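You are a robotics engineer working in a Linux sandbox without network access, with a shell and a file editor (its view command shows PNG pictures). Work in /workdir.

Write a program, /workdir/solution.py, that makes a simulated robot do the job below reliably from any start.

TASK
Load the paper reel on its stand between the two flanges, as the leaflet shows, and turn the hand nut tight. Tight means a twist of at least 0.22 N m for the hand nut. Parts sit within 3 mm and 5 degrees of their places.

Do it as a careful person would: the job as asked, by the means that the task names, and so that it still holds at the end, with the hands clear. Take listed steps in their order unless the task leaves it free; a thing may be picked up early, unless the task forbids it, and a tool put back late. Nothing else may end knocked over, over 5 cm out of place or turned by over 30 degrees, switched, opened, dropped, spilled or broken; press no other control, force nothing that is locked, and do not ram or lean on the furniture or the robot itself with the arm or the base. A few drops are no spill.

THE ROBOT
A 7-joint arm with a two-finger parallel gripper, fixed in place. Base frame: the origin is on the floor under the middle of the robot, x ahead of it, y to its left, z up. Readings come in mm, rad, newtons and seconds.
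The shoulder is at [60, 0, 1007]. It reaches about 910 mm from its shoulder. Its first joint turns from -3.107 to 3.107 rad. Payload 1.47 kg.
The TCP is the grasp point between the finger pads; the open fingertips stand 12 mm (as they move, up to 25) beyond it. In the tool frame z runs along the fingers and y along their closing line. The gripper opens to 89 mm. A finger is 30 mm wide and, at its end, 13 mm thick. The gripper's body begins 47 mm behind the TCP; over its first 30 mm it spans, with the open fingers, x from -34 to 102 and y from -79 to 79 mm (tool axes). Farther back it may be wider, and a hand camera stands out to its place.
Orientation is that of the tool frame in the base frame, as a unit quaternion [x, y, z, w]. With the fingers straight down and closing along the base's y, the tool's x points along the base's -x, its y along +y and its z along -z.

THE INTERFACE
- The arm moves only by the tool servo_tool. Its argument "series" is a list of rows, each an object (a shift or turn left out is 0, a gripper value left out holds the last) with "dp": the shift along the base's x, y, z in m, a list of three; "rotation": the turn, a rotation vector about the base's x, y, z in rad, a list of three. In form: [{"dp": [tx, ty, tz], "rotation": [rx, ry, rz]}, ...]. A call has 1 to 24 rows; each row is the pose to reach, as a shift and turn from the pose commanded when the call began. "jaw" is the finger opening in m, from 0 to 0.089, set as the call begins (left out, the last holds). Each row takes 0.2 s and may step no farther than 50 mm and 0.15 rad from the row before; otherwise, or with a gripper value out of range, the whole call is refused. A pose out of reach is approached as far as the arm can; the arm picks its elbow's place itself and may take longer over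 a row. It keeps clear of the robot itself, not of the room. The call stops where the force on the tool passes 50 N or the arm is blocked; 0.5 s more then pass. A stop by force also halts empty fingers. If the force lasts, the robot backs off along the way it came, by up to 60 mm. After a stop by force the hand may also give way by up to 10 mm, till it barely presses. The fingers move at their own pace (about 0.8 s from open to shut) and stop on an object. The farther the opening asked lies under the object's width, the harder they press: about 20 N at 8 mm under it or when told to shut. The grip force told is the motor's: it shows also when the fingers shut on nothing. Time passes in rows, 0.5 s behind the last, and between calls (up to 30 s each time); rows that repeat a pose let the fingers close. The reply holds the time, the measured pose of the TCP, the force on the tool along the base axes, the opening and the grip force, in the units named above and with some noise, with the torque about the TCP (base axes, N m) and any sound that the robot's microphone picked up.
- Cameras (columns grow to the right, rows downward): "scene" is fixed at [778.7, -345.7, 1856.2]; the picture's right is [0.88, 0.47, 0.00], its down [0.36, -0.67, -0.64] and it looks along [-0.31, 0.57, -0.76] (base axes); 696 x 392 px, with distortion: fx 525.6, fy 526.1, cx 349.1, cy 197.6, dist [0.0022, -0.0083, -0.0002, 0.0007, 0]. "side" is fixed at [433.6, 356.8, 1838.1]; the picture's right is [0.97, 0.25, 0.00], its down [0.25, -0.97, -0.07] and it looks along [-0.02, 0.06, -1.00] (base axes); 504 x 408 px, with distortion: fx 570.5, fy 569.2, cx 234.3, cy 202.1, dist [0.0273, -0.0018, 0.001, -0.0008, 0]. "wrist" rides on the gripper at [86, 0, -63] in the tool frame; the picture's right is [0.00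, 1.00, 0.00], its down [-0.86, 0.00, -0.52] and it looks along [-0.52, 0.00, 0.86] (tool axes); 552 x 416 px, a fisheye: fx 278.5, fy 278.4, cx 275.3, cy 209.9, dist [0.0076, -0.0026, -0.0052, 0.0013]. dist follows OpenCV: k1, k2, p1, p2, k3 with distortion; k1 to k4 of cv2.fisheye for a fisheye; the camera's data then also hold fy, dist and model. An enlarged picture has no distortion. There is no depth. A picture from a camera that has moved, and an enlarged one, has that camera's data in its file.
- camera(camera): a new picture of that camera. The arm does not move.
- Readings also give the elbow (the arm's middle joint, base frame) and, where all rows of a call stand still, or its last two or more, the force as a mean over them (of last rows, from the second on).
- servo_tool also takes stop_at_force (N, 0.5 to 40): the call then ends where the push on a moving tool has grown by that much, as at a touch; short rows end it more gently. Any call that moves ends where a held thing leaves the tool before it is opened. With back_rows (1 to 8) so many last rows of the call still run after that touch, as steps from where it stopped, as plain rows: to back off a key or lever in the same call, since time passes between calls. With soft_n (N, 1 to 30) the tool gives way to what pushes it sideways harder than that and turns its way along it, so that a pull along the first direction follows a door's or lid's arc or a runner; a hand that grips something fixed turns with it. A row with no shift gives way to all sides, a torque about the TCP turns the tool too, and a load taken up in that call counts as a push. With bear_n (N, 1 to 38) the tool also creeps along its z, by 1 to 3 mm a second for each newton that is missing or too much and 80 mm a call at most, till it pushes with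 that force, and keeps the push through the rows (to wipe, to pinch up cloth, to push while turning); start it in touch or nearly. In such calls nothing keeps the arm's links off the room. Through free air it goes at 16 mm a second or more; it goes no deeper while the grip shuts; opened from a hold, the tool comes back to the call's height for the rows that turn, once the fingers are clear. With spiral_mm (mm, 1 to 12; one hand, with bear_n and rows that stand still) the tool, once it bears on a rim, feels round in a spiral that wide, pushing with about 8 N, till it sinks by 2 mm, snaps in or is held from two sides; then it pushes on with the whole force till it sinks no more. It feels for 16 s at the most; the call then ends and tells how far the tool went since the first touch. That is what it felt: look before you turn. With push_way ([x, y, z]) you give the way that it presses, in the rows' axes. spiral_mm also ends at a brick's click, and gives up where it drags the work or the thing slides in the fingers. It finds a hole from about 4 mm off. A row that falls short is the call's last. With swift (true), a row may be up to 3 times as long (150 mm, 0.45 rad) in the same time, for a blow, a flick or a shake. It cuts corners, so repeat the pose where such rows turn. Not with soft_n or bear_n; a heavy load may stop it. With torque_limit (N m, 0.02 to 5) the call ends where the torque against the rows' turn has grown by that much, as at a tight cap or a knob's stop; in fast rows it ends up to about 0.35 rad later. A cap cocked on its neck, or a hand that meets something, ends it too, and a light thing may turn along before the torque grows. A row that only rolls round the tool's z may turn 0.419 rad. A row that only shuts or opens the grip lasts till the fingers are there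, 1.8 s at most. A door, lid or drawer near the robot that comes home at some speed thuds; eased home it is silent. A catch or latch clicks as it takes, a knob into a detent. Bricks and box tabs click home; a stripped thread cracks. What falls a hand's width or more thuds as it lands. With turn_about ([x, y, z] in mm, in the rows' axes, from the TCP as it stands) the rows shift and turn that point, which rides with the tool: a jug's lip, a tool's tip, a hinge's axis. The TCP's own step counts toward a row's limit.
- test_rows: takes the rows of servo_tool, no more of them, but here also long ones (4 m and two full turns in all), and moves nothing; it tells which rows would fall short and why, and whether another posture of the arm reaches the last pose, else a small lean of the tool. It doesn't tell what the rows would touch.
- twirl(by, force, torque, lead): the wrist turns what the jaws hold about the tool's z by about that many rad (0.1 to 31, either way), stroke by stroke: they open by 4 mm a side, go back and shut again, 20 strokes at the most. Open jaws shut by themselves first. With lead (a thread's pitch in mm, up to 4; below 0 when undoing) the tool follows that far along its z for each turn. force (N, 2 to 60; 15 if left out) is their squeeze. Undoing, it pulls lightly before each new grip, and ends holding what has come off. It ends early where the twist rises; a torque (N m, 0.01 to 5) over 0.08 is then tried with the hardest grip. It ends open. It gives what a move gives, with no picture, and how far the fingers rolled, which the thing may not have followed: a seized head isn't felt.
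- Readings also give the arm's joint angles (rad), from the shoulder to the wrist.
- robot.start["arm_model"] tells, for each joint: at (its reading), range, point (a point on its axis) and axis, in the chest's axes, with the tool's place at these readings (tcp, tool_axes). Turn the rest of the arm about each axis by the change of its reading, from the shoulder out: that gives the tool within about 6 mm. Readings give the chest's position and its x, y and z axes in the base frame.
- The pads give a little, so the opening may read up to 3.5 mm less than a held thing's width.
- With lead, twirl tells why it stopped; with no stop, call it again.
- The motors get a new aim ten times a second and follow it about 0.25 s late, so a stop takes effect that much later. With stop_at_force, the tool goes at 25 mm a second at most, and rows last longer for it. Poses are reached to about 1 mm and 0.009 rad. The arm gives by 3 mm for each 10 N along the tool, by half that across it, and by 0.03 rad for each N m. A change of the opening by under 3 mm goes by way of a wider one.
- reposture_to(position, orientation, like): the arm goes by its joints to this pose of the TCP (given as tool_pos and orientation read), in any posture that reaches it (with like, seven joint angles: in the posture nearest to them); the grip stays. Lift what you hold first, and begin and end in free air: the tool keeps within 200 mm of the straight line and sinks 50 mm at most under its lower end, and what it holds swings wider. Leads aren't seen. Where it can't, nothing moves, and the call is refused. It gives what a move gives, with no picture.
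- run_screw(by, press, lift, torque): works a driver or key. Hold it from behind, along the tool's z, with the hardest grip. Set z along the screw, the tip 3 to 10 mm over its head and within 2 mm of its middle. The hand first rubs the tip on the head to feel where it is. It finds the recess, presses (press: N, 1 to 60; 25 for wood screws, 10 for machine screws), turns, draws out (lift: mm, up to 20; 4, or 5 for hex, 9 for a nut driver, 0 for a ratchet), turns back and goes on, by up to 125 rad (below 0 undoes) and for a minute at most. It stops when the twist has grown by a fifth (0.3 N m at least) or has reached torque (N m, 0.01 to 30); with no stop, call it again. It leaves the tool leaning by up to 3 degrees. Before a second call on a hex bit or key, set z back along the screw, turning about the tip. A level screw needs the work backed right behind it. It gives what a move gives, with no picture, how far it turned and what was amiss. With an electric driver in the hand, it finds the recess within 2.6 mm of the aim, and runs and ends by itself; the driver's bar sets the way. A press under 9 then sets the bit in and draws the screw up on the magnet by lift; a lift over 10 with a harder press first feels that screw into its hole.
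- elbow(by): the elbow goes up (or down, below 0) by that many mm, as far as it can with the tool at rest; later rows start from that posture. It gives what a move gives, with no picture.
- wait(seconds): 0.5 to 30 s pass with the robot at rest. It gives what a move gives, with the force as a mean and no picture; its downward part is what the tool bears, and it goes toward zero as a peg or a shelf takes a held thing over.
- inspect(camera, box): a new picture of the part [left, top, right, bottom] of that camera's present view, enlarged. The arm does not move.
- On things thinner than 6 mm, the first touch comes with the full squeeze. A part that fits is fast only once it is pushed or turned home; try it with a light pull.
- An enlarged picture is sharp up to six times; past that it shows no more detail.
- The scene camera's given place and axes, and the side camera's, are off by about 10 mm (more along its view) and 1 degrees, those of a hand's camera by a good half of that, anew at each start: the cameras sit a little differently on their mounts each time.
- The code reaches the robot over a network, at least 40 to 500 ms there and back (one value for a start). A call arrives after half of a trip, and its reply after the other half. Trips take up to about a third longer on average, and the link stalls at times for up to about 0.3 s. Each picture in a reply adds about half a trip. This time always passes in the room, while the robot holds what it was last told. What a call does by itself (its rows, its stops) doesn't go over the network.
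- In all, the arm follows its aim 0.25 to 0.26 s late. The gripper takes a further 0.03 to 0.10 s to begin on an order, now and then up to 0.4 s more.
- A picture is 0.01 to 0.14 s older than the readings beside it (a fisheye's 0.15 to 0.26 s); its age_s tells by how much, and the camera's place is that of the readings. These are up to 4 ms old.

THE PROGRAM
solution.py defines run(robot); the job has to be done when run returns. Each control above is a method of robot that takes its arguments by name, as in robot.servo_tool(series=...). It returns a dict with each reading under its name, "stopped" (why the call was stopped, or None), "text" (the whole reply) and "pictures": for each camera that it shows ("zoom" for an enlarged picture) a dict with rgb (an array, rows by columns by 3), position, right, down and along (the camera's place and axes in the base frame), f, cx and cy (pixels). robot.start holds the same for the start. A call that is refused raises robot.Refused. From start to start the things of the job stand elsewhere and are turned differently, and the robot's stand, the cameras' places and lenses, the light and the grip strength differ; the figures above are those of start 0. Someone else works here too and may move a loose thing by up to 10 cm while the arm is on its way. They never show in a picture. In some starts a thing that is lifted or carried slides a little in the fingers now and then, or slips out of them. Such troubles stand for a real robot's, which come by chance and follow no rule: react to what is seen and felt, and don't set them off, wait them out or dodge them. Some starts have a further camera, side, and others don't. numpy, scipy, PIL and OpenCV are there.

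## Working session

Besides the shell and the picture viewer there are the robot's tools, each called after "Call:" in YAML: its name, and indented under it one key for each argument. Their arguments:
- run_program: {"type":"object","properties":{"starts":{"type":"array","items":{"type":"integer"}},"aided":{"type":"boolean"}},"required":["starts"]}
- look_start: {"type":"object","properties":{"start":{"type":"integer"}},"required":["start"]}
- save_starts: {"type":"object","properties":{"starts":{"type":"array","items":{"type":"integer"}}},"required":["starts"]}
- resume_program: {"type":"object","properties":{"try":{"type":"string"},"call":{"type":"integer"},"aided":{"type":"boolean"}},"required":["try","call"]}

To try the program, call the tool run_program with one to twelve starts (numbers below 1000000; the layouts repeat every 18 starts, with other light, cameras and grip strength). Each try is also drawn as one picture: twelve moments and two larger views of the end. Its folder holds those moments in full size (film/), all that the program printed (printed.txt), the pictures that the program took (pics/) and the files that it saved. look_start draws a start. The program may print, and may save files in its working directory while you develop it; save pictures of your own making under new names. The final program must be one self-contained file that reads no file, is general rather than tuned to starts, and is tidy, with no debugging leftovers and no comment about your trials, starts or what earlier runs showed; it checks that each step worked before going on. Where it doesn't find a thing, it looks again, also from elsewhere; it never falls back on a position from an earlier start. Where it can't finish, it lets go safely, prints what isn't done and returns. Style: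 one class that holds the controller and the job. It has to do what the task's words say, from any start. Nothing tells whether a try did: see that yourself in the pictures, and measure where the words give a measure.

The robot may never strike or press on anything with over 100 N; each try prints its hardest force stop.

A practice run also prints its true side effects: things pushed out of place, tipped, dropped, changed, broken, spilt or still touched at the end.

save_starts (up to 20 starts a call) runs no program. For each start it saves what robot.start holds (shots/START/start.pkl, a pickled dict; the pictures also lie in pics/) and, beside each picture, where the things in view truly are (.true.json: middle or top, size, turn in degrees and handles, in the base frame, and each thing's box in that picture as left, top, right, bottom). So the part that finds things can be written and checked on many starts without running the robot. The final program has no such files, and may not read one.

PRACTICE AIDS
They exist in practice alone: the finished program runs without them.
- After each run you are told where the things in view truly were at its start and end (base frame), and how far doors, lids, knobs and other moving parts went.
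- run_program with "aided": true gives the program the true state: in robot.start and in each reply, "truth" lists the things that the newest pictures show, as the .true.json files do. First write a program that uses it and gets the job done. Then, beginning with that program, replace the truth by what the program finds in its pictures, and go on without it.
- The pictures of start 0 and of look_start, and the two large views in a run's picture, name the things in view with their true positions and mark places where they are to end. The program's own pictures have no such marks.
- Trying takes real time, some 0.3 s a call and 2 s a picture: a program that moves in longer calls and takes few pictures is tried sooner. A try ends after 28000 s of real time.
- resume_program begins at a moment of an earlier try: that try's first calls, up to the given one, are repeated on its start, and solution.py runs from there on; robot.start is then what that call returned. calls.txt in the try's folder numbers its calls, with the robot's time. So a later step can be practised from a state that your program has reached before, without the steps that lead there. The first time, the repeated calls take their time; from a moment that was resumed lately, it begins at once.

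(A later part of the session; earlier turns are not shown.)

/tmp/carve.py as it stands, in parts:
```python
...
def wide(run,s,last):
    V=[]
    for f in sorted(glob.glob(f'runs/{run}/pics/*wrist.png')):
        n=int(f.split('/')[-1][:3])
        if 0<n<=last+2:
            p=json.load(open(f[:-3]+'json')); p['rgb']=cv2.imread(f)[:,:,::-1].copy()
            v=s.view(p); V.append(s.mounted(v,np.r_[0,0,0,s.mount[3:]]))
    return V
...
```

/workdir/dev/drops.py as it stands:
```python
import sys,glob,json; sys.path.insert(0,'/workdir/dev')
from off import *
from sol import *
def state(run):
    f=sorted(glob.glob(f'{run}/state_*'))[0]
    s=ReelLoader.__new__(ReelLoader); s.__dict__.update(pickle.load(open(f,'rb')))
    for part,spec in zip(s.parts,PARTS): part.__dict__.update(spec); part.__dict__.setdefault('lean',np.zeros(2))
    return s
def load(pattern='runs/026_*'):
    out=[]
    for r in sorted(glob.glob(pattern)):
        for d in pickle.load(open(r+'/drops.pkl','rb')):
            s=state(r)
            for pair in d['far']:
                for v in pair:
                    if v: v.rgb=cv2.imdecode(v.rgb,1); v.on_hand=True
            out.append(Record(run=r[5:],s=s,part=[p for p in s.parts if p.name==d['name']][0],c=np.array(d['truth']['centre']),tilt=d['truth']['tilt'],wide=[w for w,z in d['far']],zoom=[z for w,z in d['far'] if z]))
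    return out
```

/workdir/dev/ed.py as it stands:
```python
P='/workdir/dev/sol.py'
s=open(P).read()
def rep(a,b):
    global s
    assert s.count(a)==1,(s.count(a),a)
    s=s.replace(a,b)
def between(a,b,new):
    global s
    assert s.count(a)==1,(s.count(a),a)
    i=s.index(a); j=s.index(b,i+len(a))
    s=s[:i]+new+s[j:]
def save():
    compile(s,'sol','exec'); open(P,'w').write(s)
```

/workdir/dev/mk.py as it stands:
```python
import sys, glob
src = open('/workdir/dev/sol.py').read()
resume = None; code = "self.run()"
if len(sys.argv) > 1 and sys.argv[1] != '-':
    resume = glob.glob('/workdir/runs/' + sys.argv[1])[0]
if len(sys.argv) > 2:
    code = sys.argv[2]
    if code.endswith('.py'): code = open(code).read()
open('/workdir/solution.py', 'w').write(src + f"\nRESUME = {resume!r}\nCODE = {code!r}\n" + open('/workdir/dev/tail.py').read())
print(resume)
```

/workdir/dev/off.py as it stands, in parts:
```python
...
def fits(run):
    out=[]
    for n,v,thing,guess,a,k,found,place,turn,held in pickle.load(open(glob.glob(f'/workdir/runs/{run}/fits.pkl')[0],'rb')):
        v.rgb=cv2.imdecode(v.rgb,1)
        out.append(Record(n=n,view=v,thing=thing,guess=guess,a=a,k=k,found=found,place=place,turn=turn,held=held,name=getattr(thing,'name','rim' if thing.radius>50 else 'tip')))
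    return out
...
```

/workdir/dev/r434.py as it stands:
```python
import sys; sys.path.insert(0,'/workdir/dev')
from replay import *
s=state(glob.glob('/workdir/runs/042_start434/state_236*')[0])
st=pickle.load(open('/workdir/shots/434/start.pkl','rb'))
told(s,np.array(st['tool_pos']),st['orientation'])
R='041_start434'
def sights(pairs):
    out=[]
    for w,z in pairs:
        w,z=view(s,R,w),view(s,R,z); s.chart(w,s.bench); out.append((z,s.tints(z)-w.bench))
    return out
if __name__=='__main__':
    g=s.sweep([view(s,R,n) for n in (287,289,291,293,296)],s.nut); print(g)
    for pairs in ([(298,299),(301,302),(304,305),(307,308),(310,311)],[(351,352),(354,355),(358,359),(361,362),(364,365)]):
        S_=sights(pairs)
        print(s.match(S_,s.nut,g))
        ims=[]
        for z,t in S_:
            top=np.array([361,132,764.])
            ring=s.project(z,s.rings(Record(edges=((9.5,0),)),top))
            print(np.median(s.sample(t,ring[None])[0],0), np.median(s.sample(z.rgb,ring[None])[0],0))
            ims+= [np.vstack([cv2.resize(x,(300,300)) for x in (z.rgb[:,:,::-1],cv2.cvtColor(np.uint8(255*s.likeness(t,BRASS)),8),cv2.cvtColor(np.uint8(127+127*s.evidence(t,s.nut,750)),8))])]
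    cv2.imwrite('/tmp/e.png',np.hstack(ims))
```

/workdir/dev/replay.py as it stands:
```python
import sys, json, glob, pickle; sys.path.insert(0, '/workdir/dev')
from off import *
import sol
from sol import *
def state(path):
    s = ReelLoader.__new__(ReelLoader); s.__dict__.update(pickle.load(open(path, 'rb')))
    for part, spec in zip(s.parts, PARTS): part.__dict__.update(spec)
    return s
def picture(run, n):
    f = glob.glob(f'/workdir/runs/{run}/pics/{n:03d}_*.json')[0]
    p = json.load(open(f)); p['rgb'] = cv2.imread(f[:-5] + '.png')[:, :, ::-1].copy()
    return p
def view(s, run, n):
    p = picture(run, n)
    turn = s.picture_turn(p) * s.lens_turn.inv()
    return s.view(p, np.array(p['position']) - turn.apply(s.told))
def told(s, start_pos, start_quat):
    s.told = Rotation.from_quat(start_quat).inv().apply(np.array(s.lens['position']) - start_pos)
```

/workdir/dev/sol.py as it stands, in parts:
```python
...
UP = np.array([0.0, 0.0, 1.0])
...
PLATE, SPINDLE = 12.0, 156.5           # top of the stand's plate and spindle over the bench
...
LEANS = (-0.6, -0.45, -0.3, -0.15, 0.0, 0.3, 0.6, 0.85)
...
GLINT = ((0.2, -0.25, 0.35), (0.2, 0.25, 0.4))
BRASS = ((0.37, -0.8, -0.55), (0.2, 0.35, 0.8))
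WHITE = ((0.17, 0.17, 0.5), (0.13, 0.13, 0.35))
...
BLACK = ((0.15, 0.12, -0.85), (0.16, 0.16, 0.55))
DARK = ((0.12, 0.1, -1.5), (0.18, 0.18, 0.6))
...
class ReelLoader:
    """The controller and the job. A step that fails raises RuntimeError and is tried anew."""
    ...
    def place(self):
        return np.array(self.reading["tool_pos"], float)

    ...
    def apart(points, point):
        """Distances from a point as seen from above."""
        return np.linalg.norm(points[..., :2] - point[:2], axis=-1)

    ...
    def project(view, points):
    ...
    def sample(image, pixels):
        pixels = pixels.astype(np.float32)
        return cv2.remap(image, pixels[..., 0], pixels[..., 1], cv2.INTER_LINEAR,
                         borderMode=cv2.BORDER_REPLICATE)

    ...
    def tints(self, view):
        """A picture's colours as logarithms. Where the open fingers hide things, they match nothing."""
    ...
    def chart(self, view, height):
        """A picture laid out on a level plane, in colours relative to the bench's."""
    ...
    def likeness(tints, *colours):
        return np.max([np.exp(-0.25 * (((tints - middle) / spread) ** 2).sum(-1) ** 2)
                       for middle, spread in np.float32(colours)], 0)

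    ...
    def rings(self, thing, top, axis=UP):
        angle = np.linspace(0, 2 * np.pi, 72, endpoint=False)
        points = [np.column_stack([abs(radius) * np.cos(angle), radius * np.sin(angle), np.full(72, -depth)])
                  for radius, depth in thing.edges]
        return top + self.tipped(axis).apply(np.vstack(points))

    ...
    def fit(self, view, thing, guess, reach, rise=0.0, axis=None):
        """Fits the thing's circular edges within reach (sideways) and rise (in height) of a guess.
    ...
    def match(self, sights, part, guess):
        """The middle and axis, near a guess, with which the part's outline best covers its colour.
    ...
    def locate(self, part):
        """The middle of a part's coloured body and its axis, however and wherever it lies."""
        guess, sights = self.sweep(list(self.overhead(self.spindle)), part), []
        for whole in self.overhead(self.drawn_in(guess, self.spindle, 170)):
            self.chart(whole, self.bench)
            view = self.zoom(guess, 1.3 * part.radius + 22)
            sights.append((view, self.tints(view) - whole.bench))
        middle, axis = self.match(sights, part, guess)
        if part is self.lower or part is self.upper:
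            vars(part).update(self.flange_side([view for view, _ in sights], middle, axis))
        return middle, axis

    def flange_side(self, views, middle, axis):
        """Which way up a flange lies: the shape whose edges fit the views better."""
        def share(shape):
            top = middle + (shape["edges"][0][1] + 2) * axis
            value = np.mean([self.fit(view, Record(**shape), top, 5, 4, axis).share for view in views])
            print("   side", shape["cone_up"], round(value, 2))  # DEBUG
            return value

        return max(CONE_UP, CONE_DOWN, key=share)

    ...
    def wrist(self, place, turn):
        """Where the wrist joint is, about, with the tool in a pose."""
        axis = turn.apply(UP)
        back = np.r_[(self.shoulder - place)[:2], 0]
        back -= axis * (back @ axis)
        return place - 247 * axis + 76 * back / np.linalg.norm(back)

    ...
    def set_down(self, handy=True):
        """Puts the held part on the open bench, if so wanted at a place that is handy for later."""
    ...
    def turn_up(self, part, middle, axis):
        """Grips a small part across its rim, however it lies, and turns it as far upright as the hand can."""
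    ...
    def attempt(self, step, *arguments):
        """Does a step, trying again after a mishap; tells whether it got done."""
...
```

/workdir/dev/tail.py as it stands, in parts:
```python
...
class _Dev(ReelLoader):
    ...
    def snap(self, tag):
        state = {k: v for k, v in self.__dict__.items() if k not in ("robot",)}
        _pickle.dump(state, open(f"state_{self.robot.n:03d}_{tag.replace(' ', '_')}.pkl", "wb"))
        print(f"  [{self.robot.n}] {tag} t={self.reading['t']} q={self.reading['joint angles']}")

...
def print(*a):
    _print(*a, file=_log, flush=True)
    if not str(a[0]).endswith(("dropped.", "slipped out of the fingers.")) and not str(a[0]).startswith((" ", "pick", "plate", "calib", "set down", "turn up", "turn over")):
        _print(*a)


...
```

View /tmp/e.png

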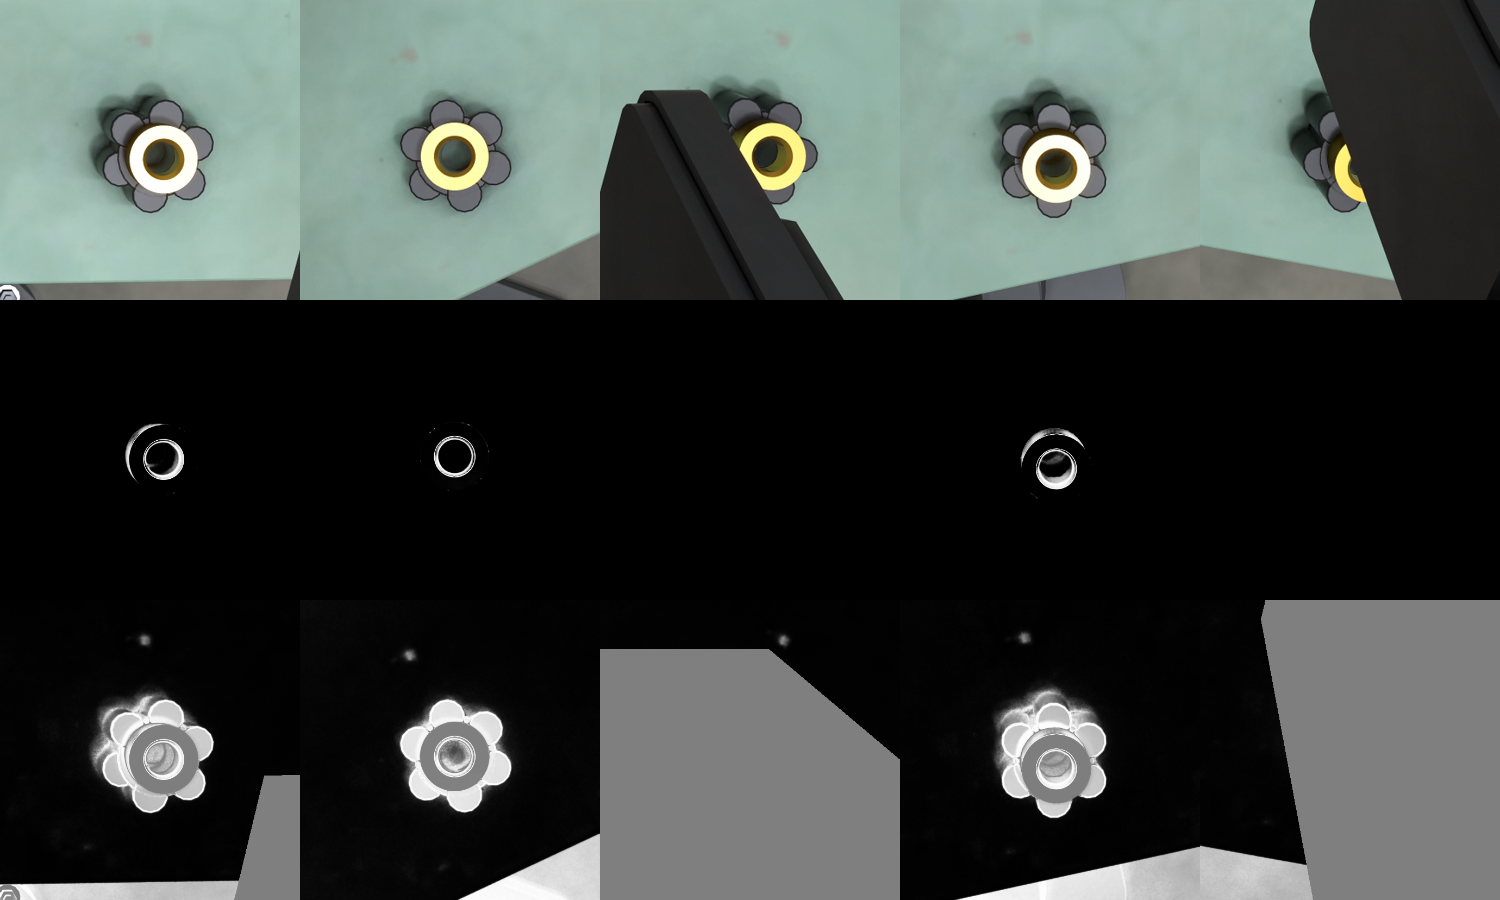

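```bash
cd /workdir && python3 - <<'E'
import sys; sys.path.insert(0,'/workdir/dev')
import ed
ed.rep('''        middle, axis = self.match(sights, part, guess)
''','''        middle, axis = self.match(sights, part, guess)
        if part is self.nut and axis[2] > 0.7 and self.shows_boss(sights, middle, axis):
            axis = -axis
''')
ed.rep('''    def flange_side(self, views, middle, axis):
''','''    def shows_boss(self, sights, middle, axis):
        """Whether the nut's upper face is the end of its brass boss, which glares under the lamps."""
        ring = self.rings(Record(edges=((9.5, 0),)), middle + 12 * axis, axis)
        face = np.hstack([self.sample(tints, self.project(view, ring)[None]) for view, tints in sights])
        print("   boss", self.likeness(face, BRASS, GLINT, WHITE).mean().round(2), self.likeness(face, BLACK, DARK).mean().round(2))  # DEBUG
        return self.likeness(face, BRASS, GLINT, WHITE).sum() > self.likeness(face, BLACK, DARK).sum()

    def flange_side(self, views, middle, axis):
''')
ed.save()
E
python3 - <<'E'
import sys; sys.path.insert(0,'/workdir/dev')
from r434 import *
g=np.array([361,133.2,749.9])
for pairs in ([(298,299),(301,302),(304,305),(307,308),(310,311)],[(351,352),(354,355),(358,359),(361,362),(364,365)]):
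    S_=sights(pairs); m,a=s.match(S_,s.nut,g); print(s.shows_boss(S_,m,a))
import drops
for i,d in enumerate(drops.load()):
    if d.part.name!='hand nut': continue
    s=d.s
    for w in d.wide: s.chart(w,s.bench)
    S_=[(z,s.tints(z)-w.bench) for w,z in zip(d.wide[-len(d.zoom):],d.zoom)]
    try:
        m,a=s.match(S_,d.part,d.c); print(d.run,'true tilt',d.tilt,'est',np.degrees(np.arccos(a[2])).round(), a[2]>0.7 and s.shows_boss(S_,m,a))
    except RuntimeError as e: print(e)
E
```

```text
   match [362.1 132.  749.3] [0. 0. 1.] 1.06 
   boss 0.56 0.0
True
   match [361.9 131.9 749.7] [0. 0. 1.] 1.07 
   boss 0.53 0.0
TrueTraceback (most recent call last):
  File "<stdin>", line 7, in <module>
  File "/workdir/dev/drops.py", line 12, in load
    for d in pickle.load(open(r+'/drops.pkl','rb')):
                         ~~~~^^^^^^^^^^^^^^^^^^^^^
FileNotFoundError: [Errno 2] No such file or directory: 'runs/026_start0/drops.pkl'
```

```bash
cd /workdir && cat > dev/upright.py <<'E'
import sys; sys.path.insert(0,'/workdir/dev')
from replay import *
sol.print=lambda *a: None
rows=[]
for d in sorted(glob.glob('/workdir/runs/0[23]*/fits.pkl')):
    run=d.split('/')[-2]
    sts=sorted(glob.glob(f'/workdir/runs/{run}/state_*load_bush*'))
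    if not sts: continue
    try: F=[f for f in fits(run) if f.name=='hand nut' and not f.held]
    except Exception as e: continue
    s=state(sts[0])
    F=[f for f in F if f.found.share>0.4 and np.linalg.norm(f.found.top-s.nut.top)<3 and np.linalg.norm(f.view.place-f.found.top)>300]
    if not F: continue
    f=F[0]; f.view.on_hand=False
    ws=[n for n in sorted(int(p.split('/')[-1][:3]) for p in glob.glob(f'/workdir/runs/{run}/pics/*wrist.json'))]
    t=s.tints(f.view)
    around=s.sample(t,s.project(f.view,s.rings(Record(edges=((33,20),)),f.found.top))[None])[0]
    bench=np.median(around[around[:,2]>=np.median(around[:,2])],0)
    ring=s.rings(Record(edges=((9.5,0),)),f.found.top+4*UP)
    face=s.sample(t-bench,s.project(f.view,ring)[None])
    rows.append((s.likeness(face,BRASS,GLINT,WHITE).mean(),s.likeness(face,BLACK,DARK).mean(),*np.median(face[0],0)))
rows=np.array(rows); print(len(rows)); print(np.percentile(rows,[0,5,50,95,100],axis=0))
E
python3 dev/upright.py
```

```text
0Traceback (most recent call last):
  File "/workdir/dev/upright.py", line 22, in <module>
    rows=np.array(rows); print(len(rows)); print(np.percentile(rows,[0,5,50,95,100],axis=0))
                                                 ~~~~~~~~~~~~~^^^^^^^^^^^^^^^^^^^^^^^^^^^^^
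    return _quantile_unchecked(
        a, q, axis, out, overwrite_input, method, keepdims, weights)
    return _ureduce(a,
                    func=_quantile_ureduce_func,
    ...<5 lines>...
                    overwrite_input=overwrite_input,
                    method=method)
    r = func(a, **kwargs)
    result = _quantile(arr,
                       quantiles=q,
    ...<2 lines>...
                       out=out,
                       weights=wgt)
    slices_having_nans = np.isnan(arr[-1, ...])
                                  ~~~^^^^^^^^^
IndexError: index -1 is out of bounds for axis 0 with size 0
```

```bash
cd /workdir && ls runs/*/fits.pkl | wc -l; ls runs/*/drops.pkl 2>/dev/null | wc -l; ls runs/026_start0 runs/036_* | head -30; ls -d runs/*/pics | wc -l; ls shots | wc -l; df -h /workdir | tail -1
```

```text
8
6
runs/026_start0:
calls.txt
film.png
log.txt
map.png
printed.txt
solution.py
trace.txt

runs/036_start325:
calls.txt
film.png
log.txt
map.png
printed.txt
solution.py
trace.txt

runs/036_start329:
calls.txt
film.png
log.txt
map.png
printed.txt
solution.py
trace.txt

runs/036_start332:
calls.txt
film.png
37
39
/dev/vda        252G  8.2G   73G  11% /
```

```bash
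cd /workdir && ls runs/*/drops.pkl; cat > dev/upright.py <<'E'
import sys; sys.path.insert(0,'/workdir/dev')
from replay import *
sol.print=lambda *a: None
import drops
for r in sorted(glob.glob('runs/*/drops.pkl')):
  try: D=drops.load(r[:-10])
  except Exception as e: print(r,e); continue
  for d in D:
    if d.part.name!='hand nut': continue
    s=d.s
    for w in d.wide: s.chart(w,s.bench)
    S_=[(z,s.tints(z)-w.bench) for w,z in zip(d.wide[-len(d.zoom):],d.zoom)]
    try:
        m,a=s.match(S_,d.part,d.c); print(d.run,'true tilt',d.tilt,'est',np.degrees(np.arccos(a[2])).round(), a[2]>0.7 and s.shows_boss(S_,m,a))
    except RuntimeError as e: print(e)
# upright nuts in the start pictures of the saved starts
rows=[]
for p in sorted(glob.glob('shots/*/start.pkl')):
    st=pickle.load(open(p,'rb')); s=ReelLoader(Record(start=st))
    for cam in ('wrist','side'):
        f=p[:-9]+f'pics/000_{cam}.true.json'
        if cam not in st['pictures']: continue
        T=json.load(open(f)); T=T if isinstance(T,list) else T.get('things',T)
        for t in T:
            if 'nut' in t['name']: rows.append((p,cam,t))
print(len(rows), rows[:1])
E
python3 dev/upright.py
```

```text
runs/025_start1/drops.pkl
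runs/025_start10/drops.pkl
runs/025_start2/drops.pkl
runs/025_start3/drops.pkl
runs/025_start7/drops.pkl
runs/025_start8/drops.pkl
runs/025_start1/drops.pkl list index out of range
runs/025_start10/drops.pkl list index out of range
runs/025_start3/drops.pkl list index out of range
runs/025_start7/drops.pkl list index out of range
runs/025_start8/drops.pkl list index out of range
78 [('shots/0/start.pkl', 'wrist', {'name': 'hand nut', 'centre': [644.0, 397.0, 752.0], 'size': [45.0, 41.0, 24.0], 'yaw': 133.0, 'tilt': 0, 'foot_top_z': [740.0, 764.0], 'box': [290, 318, 307, 334]})]
```

```bash
cd /workdir && cat > dev/upright.py <<'E'
import sys; sys.path.insert(0,'/workdir/dev')
from replay import *
sol.print=lambda *a: None
s=state(glob.glob('runs/042_start434/state_236*')[0])
rows=[];ims=[]
for d in sorted(glob.glob('runs/039_*')+glob.glob('runs/04[01]_*')):
    run=d[5:]; wide=None
    for f in sorted(glob.glob(d+'/pics/*.json')):
        n=int(f.split('/')[-1][:3])
        if not 44<n<75: continue
        p=picture(run,n); v=s.view(p)
        if 'wrist' in f: wide=v; continue
        if wide is None or v.place[2]<1100: continue
        h,w=v.rgb.shape[:2]
        ray=v.axes@np.r_[(np.array([w,h])/2-v.middle)/v.focal,1]; g=v.place+ray*(764-v.place[2])/ray[2]
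        half=min(w,h)/2/v.focal[0]*(764-v.place[2])/ray[2]
        if not 30<half<60: continue
        a=s.fit(v,s.nut,g,12)
        if a.share<0.4 or max(s.fit(v,q,g,12,6).share for q in (s.collar,s.bush))>a.share: continue
        s.chart(wide,s.bench); t=s.tints(v)-wide.bench
        face=s.sample(t,s.project(v,s.rings(Record(edges=((9.5,0),)),a.top+4*UP))[None])
        rows.append((s.likeness(face,BRASS,GLINT,WHITE).mean(),s.likeness(face,BLACK,DARK).mean(),*np.median(face[0],0)))
        im=cv2.resize(v.rgb[:,:,::-1],(150,150)); cv2.putText(im,f"{rows[-1][0]:.2f} {rows[-1][1]:.2f}",(3,14),0,0.5,(0,0,255),1); ims.append(im)
        break
rows=np.array(rows); print(len(rows)); print(np.percentile(rows,[0,5,50,95,100],axis=0))
while len(ims)%9: ims.append(0*ims[0])
cv2.imwrite('/tmp/u.png',np.vstack([np.hstack(ims[i:i+9]) for i in range(0,len(ims),9)]))
E
python3 dev/upright.py
```

```text
15
[[ 0.    0.98  0.16  0.12 -0.97]
 [ 0.    0.98  0.16  0.12 -0.95]
 [ 0.    1.    0.16  0.13 -0.78]
 [ 0.    1.    0.17  0.14 -0.57]
 [ 0.    1.    0.17  0.14 -0.56]]
```

View /tmp/u.png

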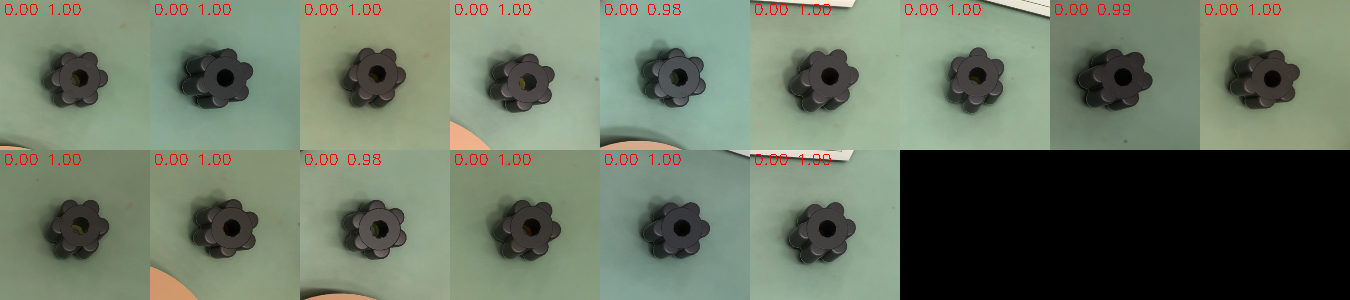

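```bash
cd /workdir && python3 dev/mk.py '042_start434/state_236*' 'self.nut.astray = True
self.recover()
print(self.attempt(self.load, self.nut))'
```

```text
/workdir/runs/042_start434/state_236_load_hand_nut.pkl
```

Call:
resume_program:
  try: "041_start434"
  call: 246
  aided: false

```text
start 434: the program ran to its end; ended at 822 s after 295 calls; force stops 0; side effects: reel nut on the floor; picture: runs/044_start434/film.png
truly, at the start (base frame, mm): bronze bush middle [398.0, 439.0, 747.0], turned 24.0 degrees; hardboard flange middle [122.0, 491.0, 761.0], turned -84.0 degrees; paper reel middle [289.0, 644.0, 770.0], turned -45.0 degrees; hardboard flange middle [358.0, 268.0, 761.0], turned -33.0 degrees; brake collar middle [359.0, 520.0, 748.0], turned 16.0 degrees; hand nut middle [533.0, 419.0, 752.0], turned 33.0 degrees
truly, at the end (base frame, mm): bronze bush middle [279.0, 421.0, 759.0], turned 58.0 degrees; hardboard flange middle [279.0, 421.0, 787.0], turned -107.0 degrees; paper reel middle [280.0, 421.0, 816.0], turned -54.0 degrees; hardboard flange middle [279.0, 421.0, 845.0], turned -7.0 degrees; brake collar middle [280.0, 421.0, 874.0], turned 19.0 degrees; hand nut middle [794.0, -848.0, 12.0], turned 19.0 degrees
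Mishap: the fingers have missed the hand nut.
Mishap: the fingers have missed the hand nut.
Mishap: the fingers have missed the hand nut.
Mishap: the fingers have missed the hand nut.
Mishap: the fingers have missed the hand nut.
Mishap: the fingers have missed the hand nut.
Mishap: the fingers have missed the hand nut.
Mishap: the fingers have missed the hand nut.
False
```

```bash
cd /workdir && cp dev/final_041.py solution.py; d=$(ls -d runs/043*); echo $d; cut -c1-200 $d/log.txt
```

```text
ls: cannot access 'runs/043*': No such file or directory
cut: /log.txt: No such file or directory
```

```bash
cd /workdir && cmp solution.py dev/final_041.py; d=runs/044_start434; cut -c1-200 $d/log.txt | head -60; sed -n 1,50p $d/trace.txt | cut -c1-200
```

```text
  [236] recover_ t=355.9 q=[0.958, 0.22, -0.208, 1.943, 0.237, 0.661, -0.487]
  [238] load_hand nut t=358.4 q=[0.946, 0.22, -0.201, 1.941, 0.265, 0.667, -0.52]
  [238] is_seated_hand nut t=358.4 q=[0.946, 0.22, -0.201, 1.941, 0.265, 0.667, -0.52]
   measure hand nut [-10.14   5.07  11.46] [ 0. -0.] 0.23
   sweep [0.09, 0.04, 0.11, 0.15, 0.16, 0.18, -0.0, 0.0, 0.04, 0.04, -0.0, 0.0, 0.0]
   match [442.9 -22.8 882.6] [0. 0. 1.] 1.64 
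   boss 0.04 0.4
turn up hand nut [443. -23. 883.] [0. 0. 1.] twist -0.7 tilt 0.85 goal 0.85 3
   grip 0.0 [-1.  -0.6  0.8]
Mishap: the fingers have missed the hand nut.
       [430.4 -12.5 905.1] [-0.8, -0.2, -0.5] 0.0 None
  [269] recover_ t=404.4 q=[-0.447, -0.56, 0.651, 2.869, -1.049, 0.401, 1.894]
  [274] load_hand nut t=417.4 q=[1.096, -0.614, -0.485, 2.707, -0.195, 0.675, -0.312]
  [274] is_seated_hand nut t=417.4 q=[1.096, -0.614, -0.485, 2.707, -0.195, 0.675, -0.312]
   measure hand nut [-7.03  3.51  4.31] [-0. -0.] 0.24
   sweep [0.1, 0.07, 0.11, 0.15, 0.16, 0.15, 0.0, 0.0, 0.05, 0.04, -0.0, -0.0, 0.0]
   match [236.6 151.9 879.3] [0. 0. 1.] 3.1 
   boss 0.02 0.65
turn up hand nut [237. 152. 879.] [0. 0. 1.] twist 0.0 tilt -0.3 goal -0.3 3
   grip 0.0 [-0.8  0.4  1.3]
Mishap: the fingers have missed the hand nut.
       [237.3 153.6 902.4] [0.0, 0.6, 0.0] 0.0 None
  [305] recover_ t=461.3 q=[1.051, -0.515, -0.319, 2.658, -0.136, 1.281, 0.141]
  [310] load_hand nut t=470.5 q=[1.1, -0.981, -0.3, 2.923, -0.243, 0.843, -0.072]
  [310] is_seated_hand nut t=470.5 q=[1.1, -0.981, -0.3, 2.923, -0.243, 0.843, -0.072]
   measure hand nut [-10.5    5.79  12.28] [ 0. -0.] 0.24
   sweep [0.09, 0.06, 0.12, 0.16, 0.17, 0.16, -0.0, 0.0, 0.05, 0.04, -0.0, 0.0, -0.0]
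   match [244.6 154.  881.6] [0. 0. 1.] 3.23 
   boss 0.01 0.66
turn up hand nut [245. 154. 882.] [0. 0. 1.] twist 0.0 tilt -0.3 goal -0.3 3
   grip 0.0 [-0.4  1.   0.3]
Mishap: the fingers have missed the hand nut.
       [245.7 156.3 903.7] [-0.2, -0.1, -0.2] 0.0 None
  [341] recover_ t=514.3 q=[1.077, -0.492, -0.36, 2.634, -0.147, 1.278, 0.147]
  [346] load_hand nut t=523.8 q=[1.121, -0.963, -0.332, 2.911, -0.274, 0.838, -0.052]
  [346] is_seated_hand nut t=523.8 q=[1.121, -0.963, -0.332, 2.911, -0.274, 0.838, -0.052]
   measure hand nut [-10.91   4.94  12.65] [ 0. -0.] 0.24
   sweep [0.1, 0.07, 0.12, 0.15, 0.17, 0.19, -0.0, 0.0, 0.05, 0.04, -0.0, -0.0, -0.0]
   match [440.9 -20.2 872.9] [0. 0. 1.] 1.03 
   boss 0.04 0.22
turn up hand nut [441. -20. 873.] [0. 0. 1.] twist -0.7 tilt 0.85 goal 0.85 3
   grip 0.2 [ 0.5 -1.1  1.3]
Mishap: the fingers have missed the hand nut.
       [436.4 -16.6 896. ] [1.0, 0.3, 0.0] 0.2 None
  [377] recover_ t=569.5 q=[-0.101, -0.403, 0.29, 2.826, -1.342, 0.564, 2.087]
   reposture [1.211, -0.651, -0.6, 2.698, -0.323, 0.698, -0.213] [0.648, -0.546, -0.035, 2.705, 0.222, 0.681, -0.621] None
  [383] load_hand nut t=584.2 q=[0.648, -0.546, -0.035, 2.705, 0.222, 0.681, -0.621]
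  [383] is_seated_hand nut t=584.2 q=[0.648, -0.546, -0.035, 2.705, 0.222, 0.681, -0.621]
   measure hand nut [-9.85  4.74 10.42] [ 0. -0.] 0.24
   sweep [0.09, 0.05, 0.12, 0.14, 0.15, 0.15, 0.0, 0.0, 0.05, 0.04, -0.0, 0.0, -0.0]
   match [239.3 151.5 878.2] [0. 0. 1.] 2.55 
   boss 0.08 0.57
turn up hand nut [239. 151. 878.] [0. 0. 1.] twist 0.0 tilt -0.3 goal -0.3 3
   grip 0.1 [-0.3 -0.4 -0.2]
Mishap: the fingers have missed the hand nut.
       [240.5 152.4 899.8] [0.1, 0.4, -0.2] 0.1 None
  [414] recover_ t=629.5 q=[0.499, -0.489, 0.192, 2.662, 0.082, 1.26, -0.084]
  [419] load_hand nut t=638.8 q=[0.731, -0.935, 0.077, 2.916, 0.215, 0.841, -0.414]
  [419] is_seated_hand nut t=638.8 q=[0.731, -0.935, 0.077, 2.916, 0.215, 0.841, -0.414]
   measure hand nut [-10.23   4.88  12.03] [ 0. -0.] 0.23
237 servo_tool t=357.3 p=[479.5, 421.1, 948.4] F=[0.5, 0.5, -0.6] w=88.4 g=0.0 q=[0.958, 0.22, -0.208, 1.941, 0.237, 0.661, -0.487]   jaw=0.089
238 servo_tool t=358.4 p=[479.4, 420.5, 948.3] F=[0.2, -0.3, 0.0] w=88.4 g=0.1 q=[0.946, 0.22, -0.201, 1.941, 0.265, 0.667, -0.52]   
239 servo_tool t=361.4 p=[171.5, 411.4, 1018.0] F=[0.2, 0.3, 0.1] w=88.4 g=0.1 q=[1.178, -0.424, 0.147, 2.417, -0.024, 0.805, 0.246]   
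241 servo_tool t=363.3 p=[259.2, 383.9, 1080.0] F=[-0.2, 0.5, 0.7] w=88.4 g=0.0 q=[1.121, -0.552, -0.024, 2.431, -0.023, 0.724, 0.023]   
243 servo_tool t=365.3 p=[349.2, 274.9, 1082.5] F=[-0.5, 1.1, -0.2] w=88.4 g=0.1 q=[0.913, -0.688, -0.127, 2.51, -0.134, 0.778, 0.091]   
245 servo_tool t=368.0 p=[119.2, 393.0, 1083.1] F=[0.3, 0.1, 0.0] w=88.4 g=0.0 q=[1.342, -0.691, 0.066, 2.513, 0.068, 0.777, -0.047]   
247 servo_tool t=371.0 p=[396.0, 440.9, 1080.2] F=[0.2, -0.8, -0.6] w=88.4 g=0.1 q=[1.056, -0.129, -0.131, 2.068, -0.035, 0.66, 0.024]   
249 servo_tool t=373.4 p=[228.0, 525.7, 1082.3] F=[0.0, -0.8, -0.3] w=88.4 g=0.1 q=[1.197, -0.138, 0.063, 2.073, 0.01, 0.663, 0.0]   
251 servo_tool t=379.9 p=[317.6, 238.0, 1082.0] F=[0.4, 0.0, 0.5] w=88.4 g=0.1 q=[0.923, -0.89, -0.136, 2.615, -0.169, 0.873, 0.133]   
254 servo_tool t=382.0 p=[362.8, 107.5, 1079.0] F=[0.0, 0.7, -0.1] w=88.4 g=0.1 q=[0.628, -1.03, -0.197, 2.669, -0.295, 0.965, 0.237]   
257 servo_tool t=384.9 p=[184.8, 289.3, 1084.7] F=[-0.6, 0.5, 0.8] w=88.4 g=0.0 q=[1.182, -1.028, -0.007, 2.665, -0.024, 0.965, 0.038]   
260 servo_tool t=388.1 p=[463.8, 247.4, 1081.2] F=[0.0, 0.0, 0.3] w=88.4 g=0.1 q=[0.817, -0.412, -0.232, 2.311, -0.175, 0.703, 0.131]   
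263 servo_tool t=390.6 p=[334.5, 377.7, 1081.5] F=[0.1, -0.7, 0.2] w=88.4 g=0.1 q=[1.063, -0.433, -0.108, 2.342, -0.07, 0.688, 0.047]   
266 servo_tool t=393.7 p=[334.6, 377.5, 1081.5] F=[-1.0, 0.4, 0.0] w=59.7 g=0.0 q=[1.063, -0.433, -0.108, 2.342, -0.07, 0.688, 0.047]   jaw=0.06
267 servo_tool t=398.5 p=[430.5, -10.5, 973.1] F=[-0.3, 0.6, -0.4] w=59.7 g=0.1 q=[-0.218, -0.7, 0.452, 2.826, -0.771, 0.574, 1.552]   
268 servo_tool t=401.9 p=[430.4, -12.5, 905.2] F=[0.4, 0.0, -0.1] w=59.7 g=0.0 q=[-0.445, -0.562, 0.649, 2.869, -1.047, 0.401, 1.892]   stop_at_force=4
269 servo_tool t=404.4 p=[430.4, -12.5, 905.1] F=[-0.8, -0.2, -0.5] w=0.0 g=23.2 q=[-0.447, -0.56, 0.651, 2.869, -1.049, 0.401, 1.894]   jaw=0.0
270 servo_tool t=406.0 p=[430.4, -12.5, 905.1] F=[0.8, -0.1, -0.1] w=10.0 g=0.2 q=[-0.447, -0.56, 0.651, 2.869, -1.049, 0.401, 1.894]   jaw=0.01
271 servo_tool t=408.0 p=[430.6, -11.7, 944.7] F=[0.0, 1.1, -0.8] w=10.0 g=0.1 q=[-0.286, -0.646, 0.51, 2.855, -0.867, 0.499, 1.674]   
272 servo_tool t=410.0 p=[376.8, 146.8, 947.1] F=[-0.2, -0.4, -0.1] w=10.0 g=0.1 q=[-0.03, -0.572, 0.876, 2.655, -0.539, 0.915, 1.871]   
273 servo_tool t=412.2 p=[376.9, 146.6, 947.1] F=[0.5, 0.0, 0.3] w=89.1 g=0.0 q=[-0.03, -0.572, 0.876, 2.655, -0.539, 0.913, 1.869]   jaw=0.089
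274 servo_tool t=417.4 p=[346.2, 232.6, 948.9] F=[-0.6, -0.1, 0.0] w=89.1 g=0.0 q=[1.096, -0.614, -0.485, 2.707, -0.195, 0.675, -0.312]   
275 servo_tool t=420.0 p=[170.3, 410.4, 1017.5] F=[-0.1, 0.2, 0.1] w=89.1 g=0.1 q=[1.257, -0.428, 0.08, 2.424, -0.073, 0.805, 0.29]   
277 servo_tool t=421.9 p=[264.6, 386.0, 1079.7] F=[-0.3, 0.5, -0.1] w=89.1 g=0.1 q=[1.22, -0.538, -0.119, 2.417, -0.096, 0.726, 0.065]   
279 servo_tool t=423.8 p=[344.8, 274.6, 1082.9] F=[0.0, 0.6, 0.3] w=89.1 g=0.0 q=[0.998, -0.712, -0.187, 2.519, -0.211, 0.789, 0.164]   
281 servo_tool t=426.6 p=[121.3, 393.2, 1080.7] F=[0.6, 0.4, -0.4] w=89.1 g=0.1 q=[1.415, -0.686, 0.003, 2.517, -0.007, 0.773, 0.007]   
283 servo_tool t=429.6 p=[393.6, 440.3, 1082.8] F=[-0.1, -0.1, 0.6] w=89.1 g=0.1 q=[1.147, -0.14, -0.216, 2.07, -0.037, 0.665, 0.023]   
285 servo_tool t=431.9 p=[228.8, 528.2, 1083.3] F=[0.7, -0.2, 0.7] w=89.1 g=0.0 q=[1.279, -0.126, -0.016, 2.056, -0.012, 0.675, 0.014]   
287 servo_tool t=438.4 p=[249.9, 218.3, 1078.4] F=[0.7, 0.5, 0.2] w=89.1 g=0.1 q=[1.072, -1.159, -0.136, 2.717, -0.213, 1.049, 0.176]   
290 servo_tool t=440.7 p=[306.7, 97.6, 1084.3] F=[-0.1, 0.4, 0.3] w=89.1 g=0.0 q=[0.749, -1.278, -0.19, 2.717, -0.344, 1.178, 0.312]   
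293 servo_tool t=444.1 p=[121.1, 261.7, 1080.4] F=[0.2, 0.0, -0.5] w=89.1 g=0.1 q=[1.354, -1.241, -0.005, 2.742, -0.014, 1.096, 0.017]   
296 servo_tool t=447.3 p=[392.4, 245.9, 1081.8] F=[0.4, 0.0, -0.2] w=89.1 g=0.1 q=[0.939, -0.649, -0.251, 2.473, -0.26, 0.77, 0.201]   
299 servo_tool t=449.9 p=[253.9, 363.9, 1079.4] F=[-0.6, -0.6, 0.1] w=89.1 g=0.0 q=[1.227, -0.634, -0.12, 2.484, -0.133, 0.752, 0.098]   
302 servo_tool t=452.3 p=[254.5, 363.7, 1079.3] F=[-0.7, 0.2, 0.4] w=60.1 g=0.1 q=[1.227, -0.632, -0.122, 2.484, -0.133, 0.752, 0.098]   jaw=0.06
303 servo_tool t=455.3 p=[238.0, 152.4, 971.4] F=[0.8, -0.1, 0.3] w=60.1 g=0.0 q=[1.04, -0.59, -0.278, 2.508, -0.119, 1.508, 0.145]   
304 servo_tool t=458.9 p=[237.4, 153.5, 902.0] F=[-0.5, 0.7, -0.4] w=60.1 g=0.1 q=[1.051, -0.513, -0.319, 2.658, -0.136, 1.281, 0.141]   stop_at_force=4
305 servo_tool t=461.3 p=[237.3, 153.6, 902.4] F=[0.0, 0.6, 0.0] w=0.0 g=20.9 q=[1.051, -0.515, -0.319, 2.658, -0.136, 1.281, 0.141]   jaw=0.0
306 servo_tool t=462.9 p=[237.3, 153.6, 902.4] F=[-1.2, 0.5, -0.7] w=10.2 g=0.0 q=[1.051, -0.515, -0.319, 2.658, -0.136, 1.281, 0.141]   jaw=0.01
307 servo_tool t=464.9 p=[236.0, 152.4, 943.2] F=[-0.2, -0.3, 0.1] w=10.2 g=0.0 q=[1.04, -0.574, -0.288, 2.578, -0.126, 1.421, 0.147]   
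308 servo_tool t=465.9 p=[236.2, 152.9, 947.8] F=[-0.2, -0.1, -0.4] w=10.2 g=0.0 q=[1.04, -0.574, -0.286, 2.566, -0.122, 1.435, 0.147]   
309 servo_tool t=467.9 p=[236.2, 152.9, 947.8] F=[0.6, 0.4, 0.4] w=88.3 g=0.0 q=[1.04, -0.574, -0.286, 2.566, -0.122, 1.435, 0.147]   jaw=0.089
310 servo_tool t=470.5 p=[248.3, 222.4, 947.8] F=[-0.4, -0.7, 0.9] w=88.3 g=0.1 q=[1.1, -0.981, -0.3, 2.923, -0.243, 0.843, -0.072]   
311 servo_tool t=472.9 p=[171.1, 411.7, 1016.1] F=[0.4, -0.3, -0.1] w=88.3 g=0.3 q=[1.309, -0.417, 0.031, 2.419, -0.101, 0.806, 0.307]   
313 servo_tool t=474.8 p=[262.7, 383.0, 1080.7] F=[-1.3, 1.4, -0.1] w=88.3 g=0.1 q=[1.265, -0.562, -0.159, 2.436, -0.131, 0.717, 0.091]   
315 servo_tool t=476.7 p=[346.3, 275.9, 1083.7] F=[0.1, -0.2, 0.1] w=88.3 g=0.2 q=[1.04, -0.705, -0.216, 2.505, -0.255, 0.801, 0.199]   
317 servo_tool t=479.5 p=[121.8, 392.0, 1082.7] F=[0.2, -0.7, 0.0] w=88.3 g=0.0 q=[1.456, -0.691, -0.035, 2.515, -0.033, 0.777, 0.023]   
319 servo_tool t=482.4 p=[393.9, 442.3, 1080.7] F=[0.0, -0.9, 0.1] w=88.3 g=0.1 q=[1.19, -0.131, -0.255, 2.065, -0.063, 0.667, 0.047]   
321 servo_tool t=484.8 p=[228.2, 527.4, 1081.7] F=[-0.6, -0.2, 0.0] w=88.3 g=0.1 q=[1.323, -0.131, -0.058, 2.065, -0.014, 0.668, 0.012]   
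323 servo_tool t=491.2 p=[249.5, 219.5, 1082.7] F=[-0.1, -0.3, -0.1] w=88.3 g=0.1 q=[1.098, -1.157, -0.145, 2.705, -0.237, 1.056, 0.206]   
326 servo_tool t=493.6 p=[305.8, 101.3, 1078.4] F=[0.5, -0.3, -0.9] w=88.3 g=0.0 q=[0.791, -1.288, -0.206, 2.735, -0.379, 1.176, 0.346]   
```

View /workdir/runs/044_start434/film.png

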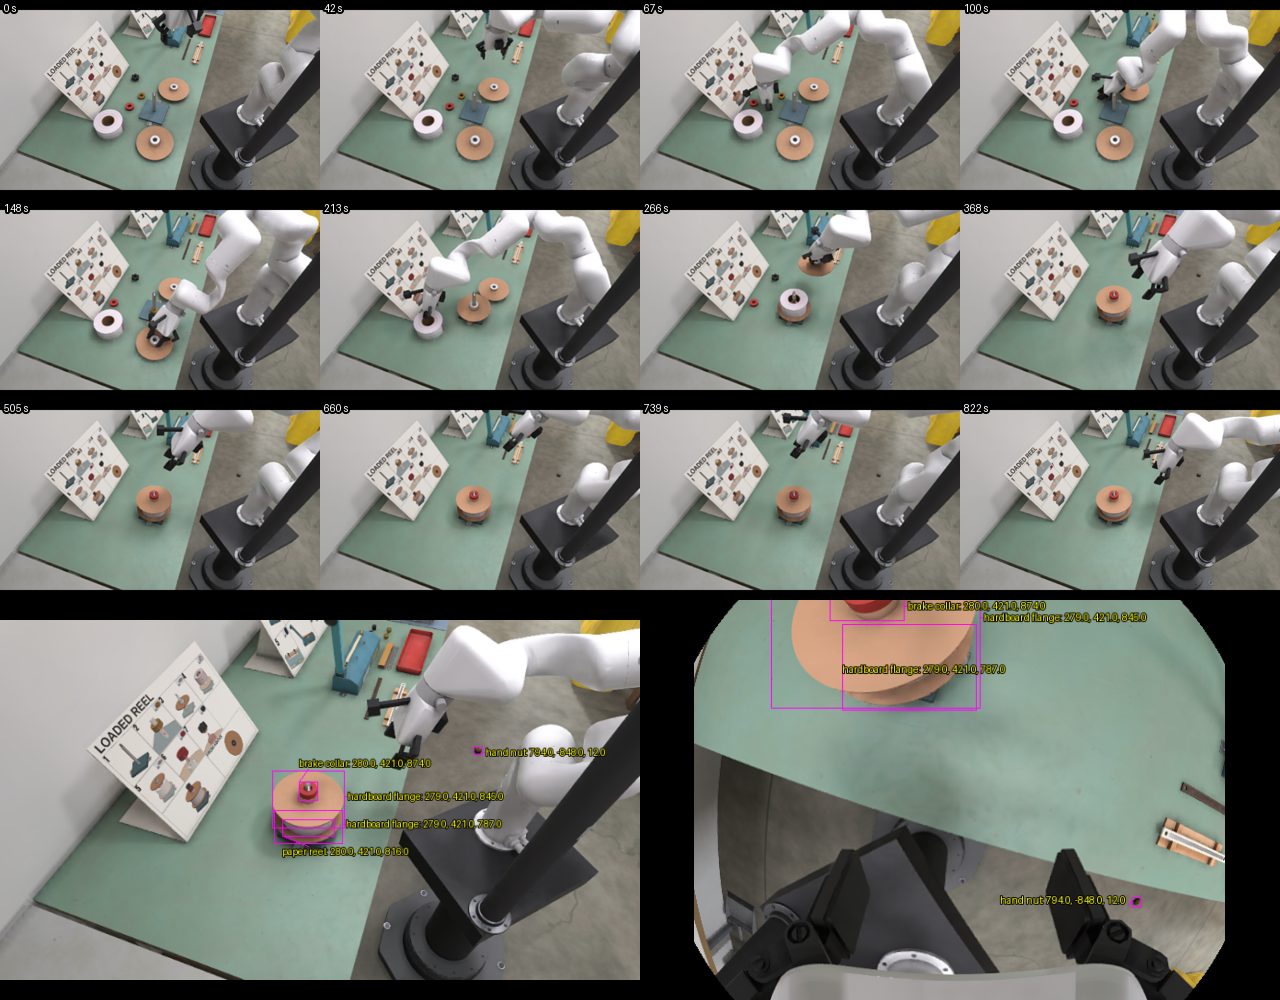

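```bash
cd /workdir && python3 - <<'E'
import sys; sys.path.insert(0,'/workdir/dev')
import ed
ed.rep('''    def sweep(self, views, part):
''','''    def ceiling(self, part, points):
        """How high the middle of a fallen part can be at some places, resting on what is there."""
        under = SPINDLE * (self.apart(points, self.spindle) < 100)
        for other in self.parts:
            if other is not part and not other.loaded:
                under = np.maximum(under, other.height * (self.apart(points, other.top) < other.radius + 20))
        return self.bench + under + part.radius + 14

    def sweep(self, views, part):
''')
ed.rep('''        over_stand = self.apart(self.grid, self.spindle) < 100
        finds = []
''','''        ceiling, finds = self.ceiling(part, self.grid), []
''')
ed.rep('''            score *= allowed & (over_stand | (height < self.bench + 85))
''','''            score *= allowed & (height < ceiling)
''')
ed.rep('''        if score.max() < 0.7:
''','''        if score.max() < 0.7 or middles[0, 2] > self.ceiling(part, middles[0]):
''')
ed.rep('''            lean = np.arctan2(np.cross(axis, UP) @ closing, axis[2])
            goal = np.clip(tilt + lean, min(LEANS), max(LEANS))
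            rest = max(abs(tilt + lean - goal) - (0.15 if part is self.nut else 0.6), 0)
''','''            righting = np.angle(np.exp(1j * tilt) * complex(axis[2], np.cross(axis, UP) @ closing))
            goal = np.clip(righting, min(LEANS), max(LEANS))
            rest = max(abs(righting - goal) - (0.15 if part is self.nut else 0.6), 0)
''')
ed.save()
E
cat > dev/flipnut.py <<'E'
self.attempt(self.explore)
def upset(self=self):
    nut = self.nut
    nut.astray = True
    for _ in range(5):
        middle, axis = self.locate(nut)
        nut.top, nut.axis = middle + 8 * axis, UP
        print("upset", middle.round(0), axis.round(2))
        if axis[2] < -0.9:
            return
        self.turn_up(nut, middle, -axis)
        if self.held:
            self.set_down(handy=False)
self.attempt(upset)
self.snap("flipped")
print("rescue", self.attempt(self.rescue, self.nut), self.nut.top.round(0))
E
python3 dev/mk.py - dev/flipnut.py
```

```text
None
```

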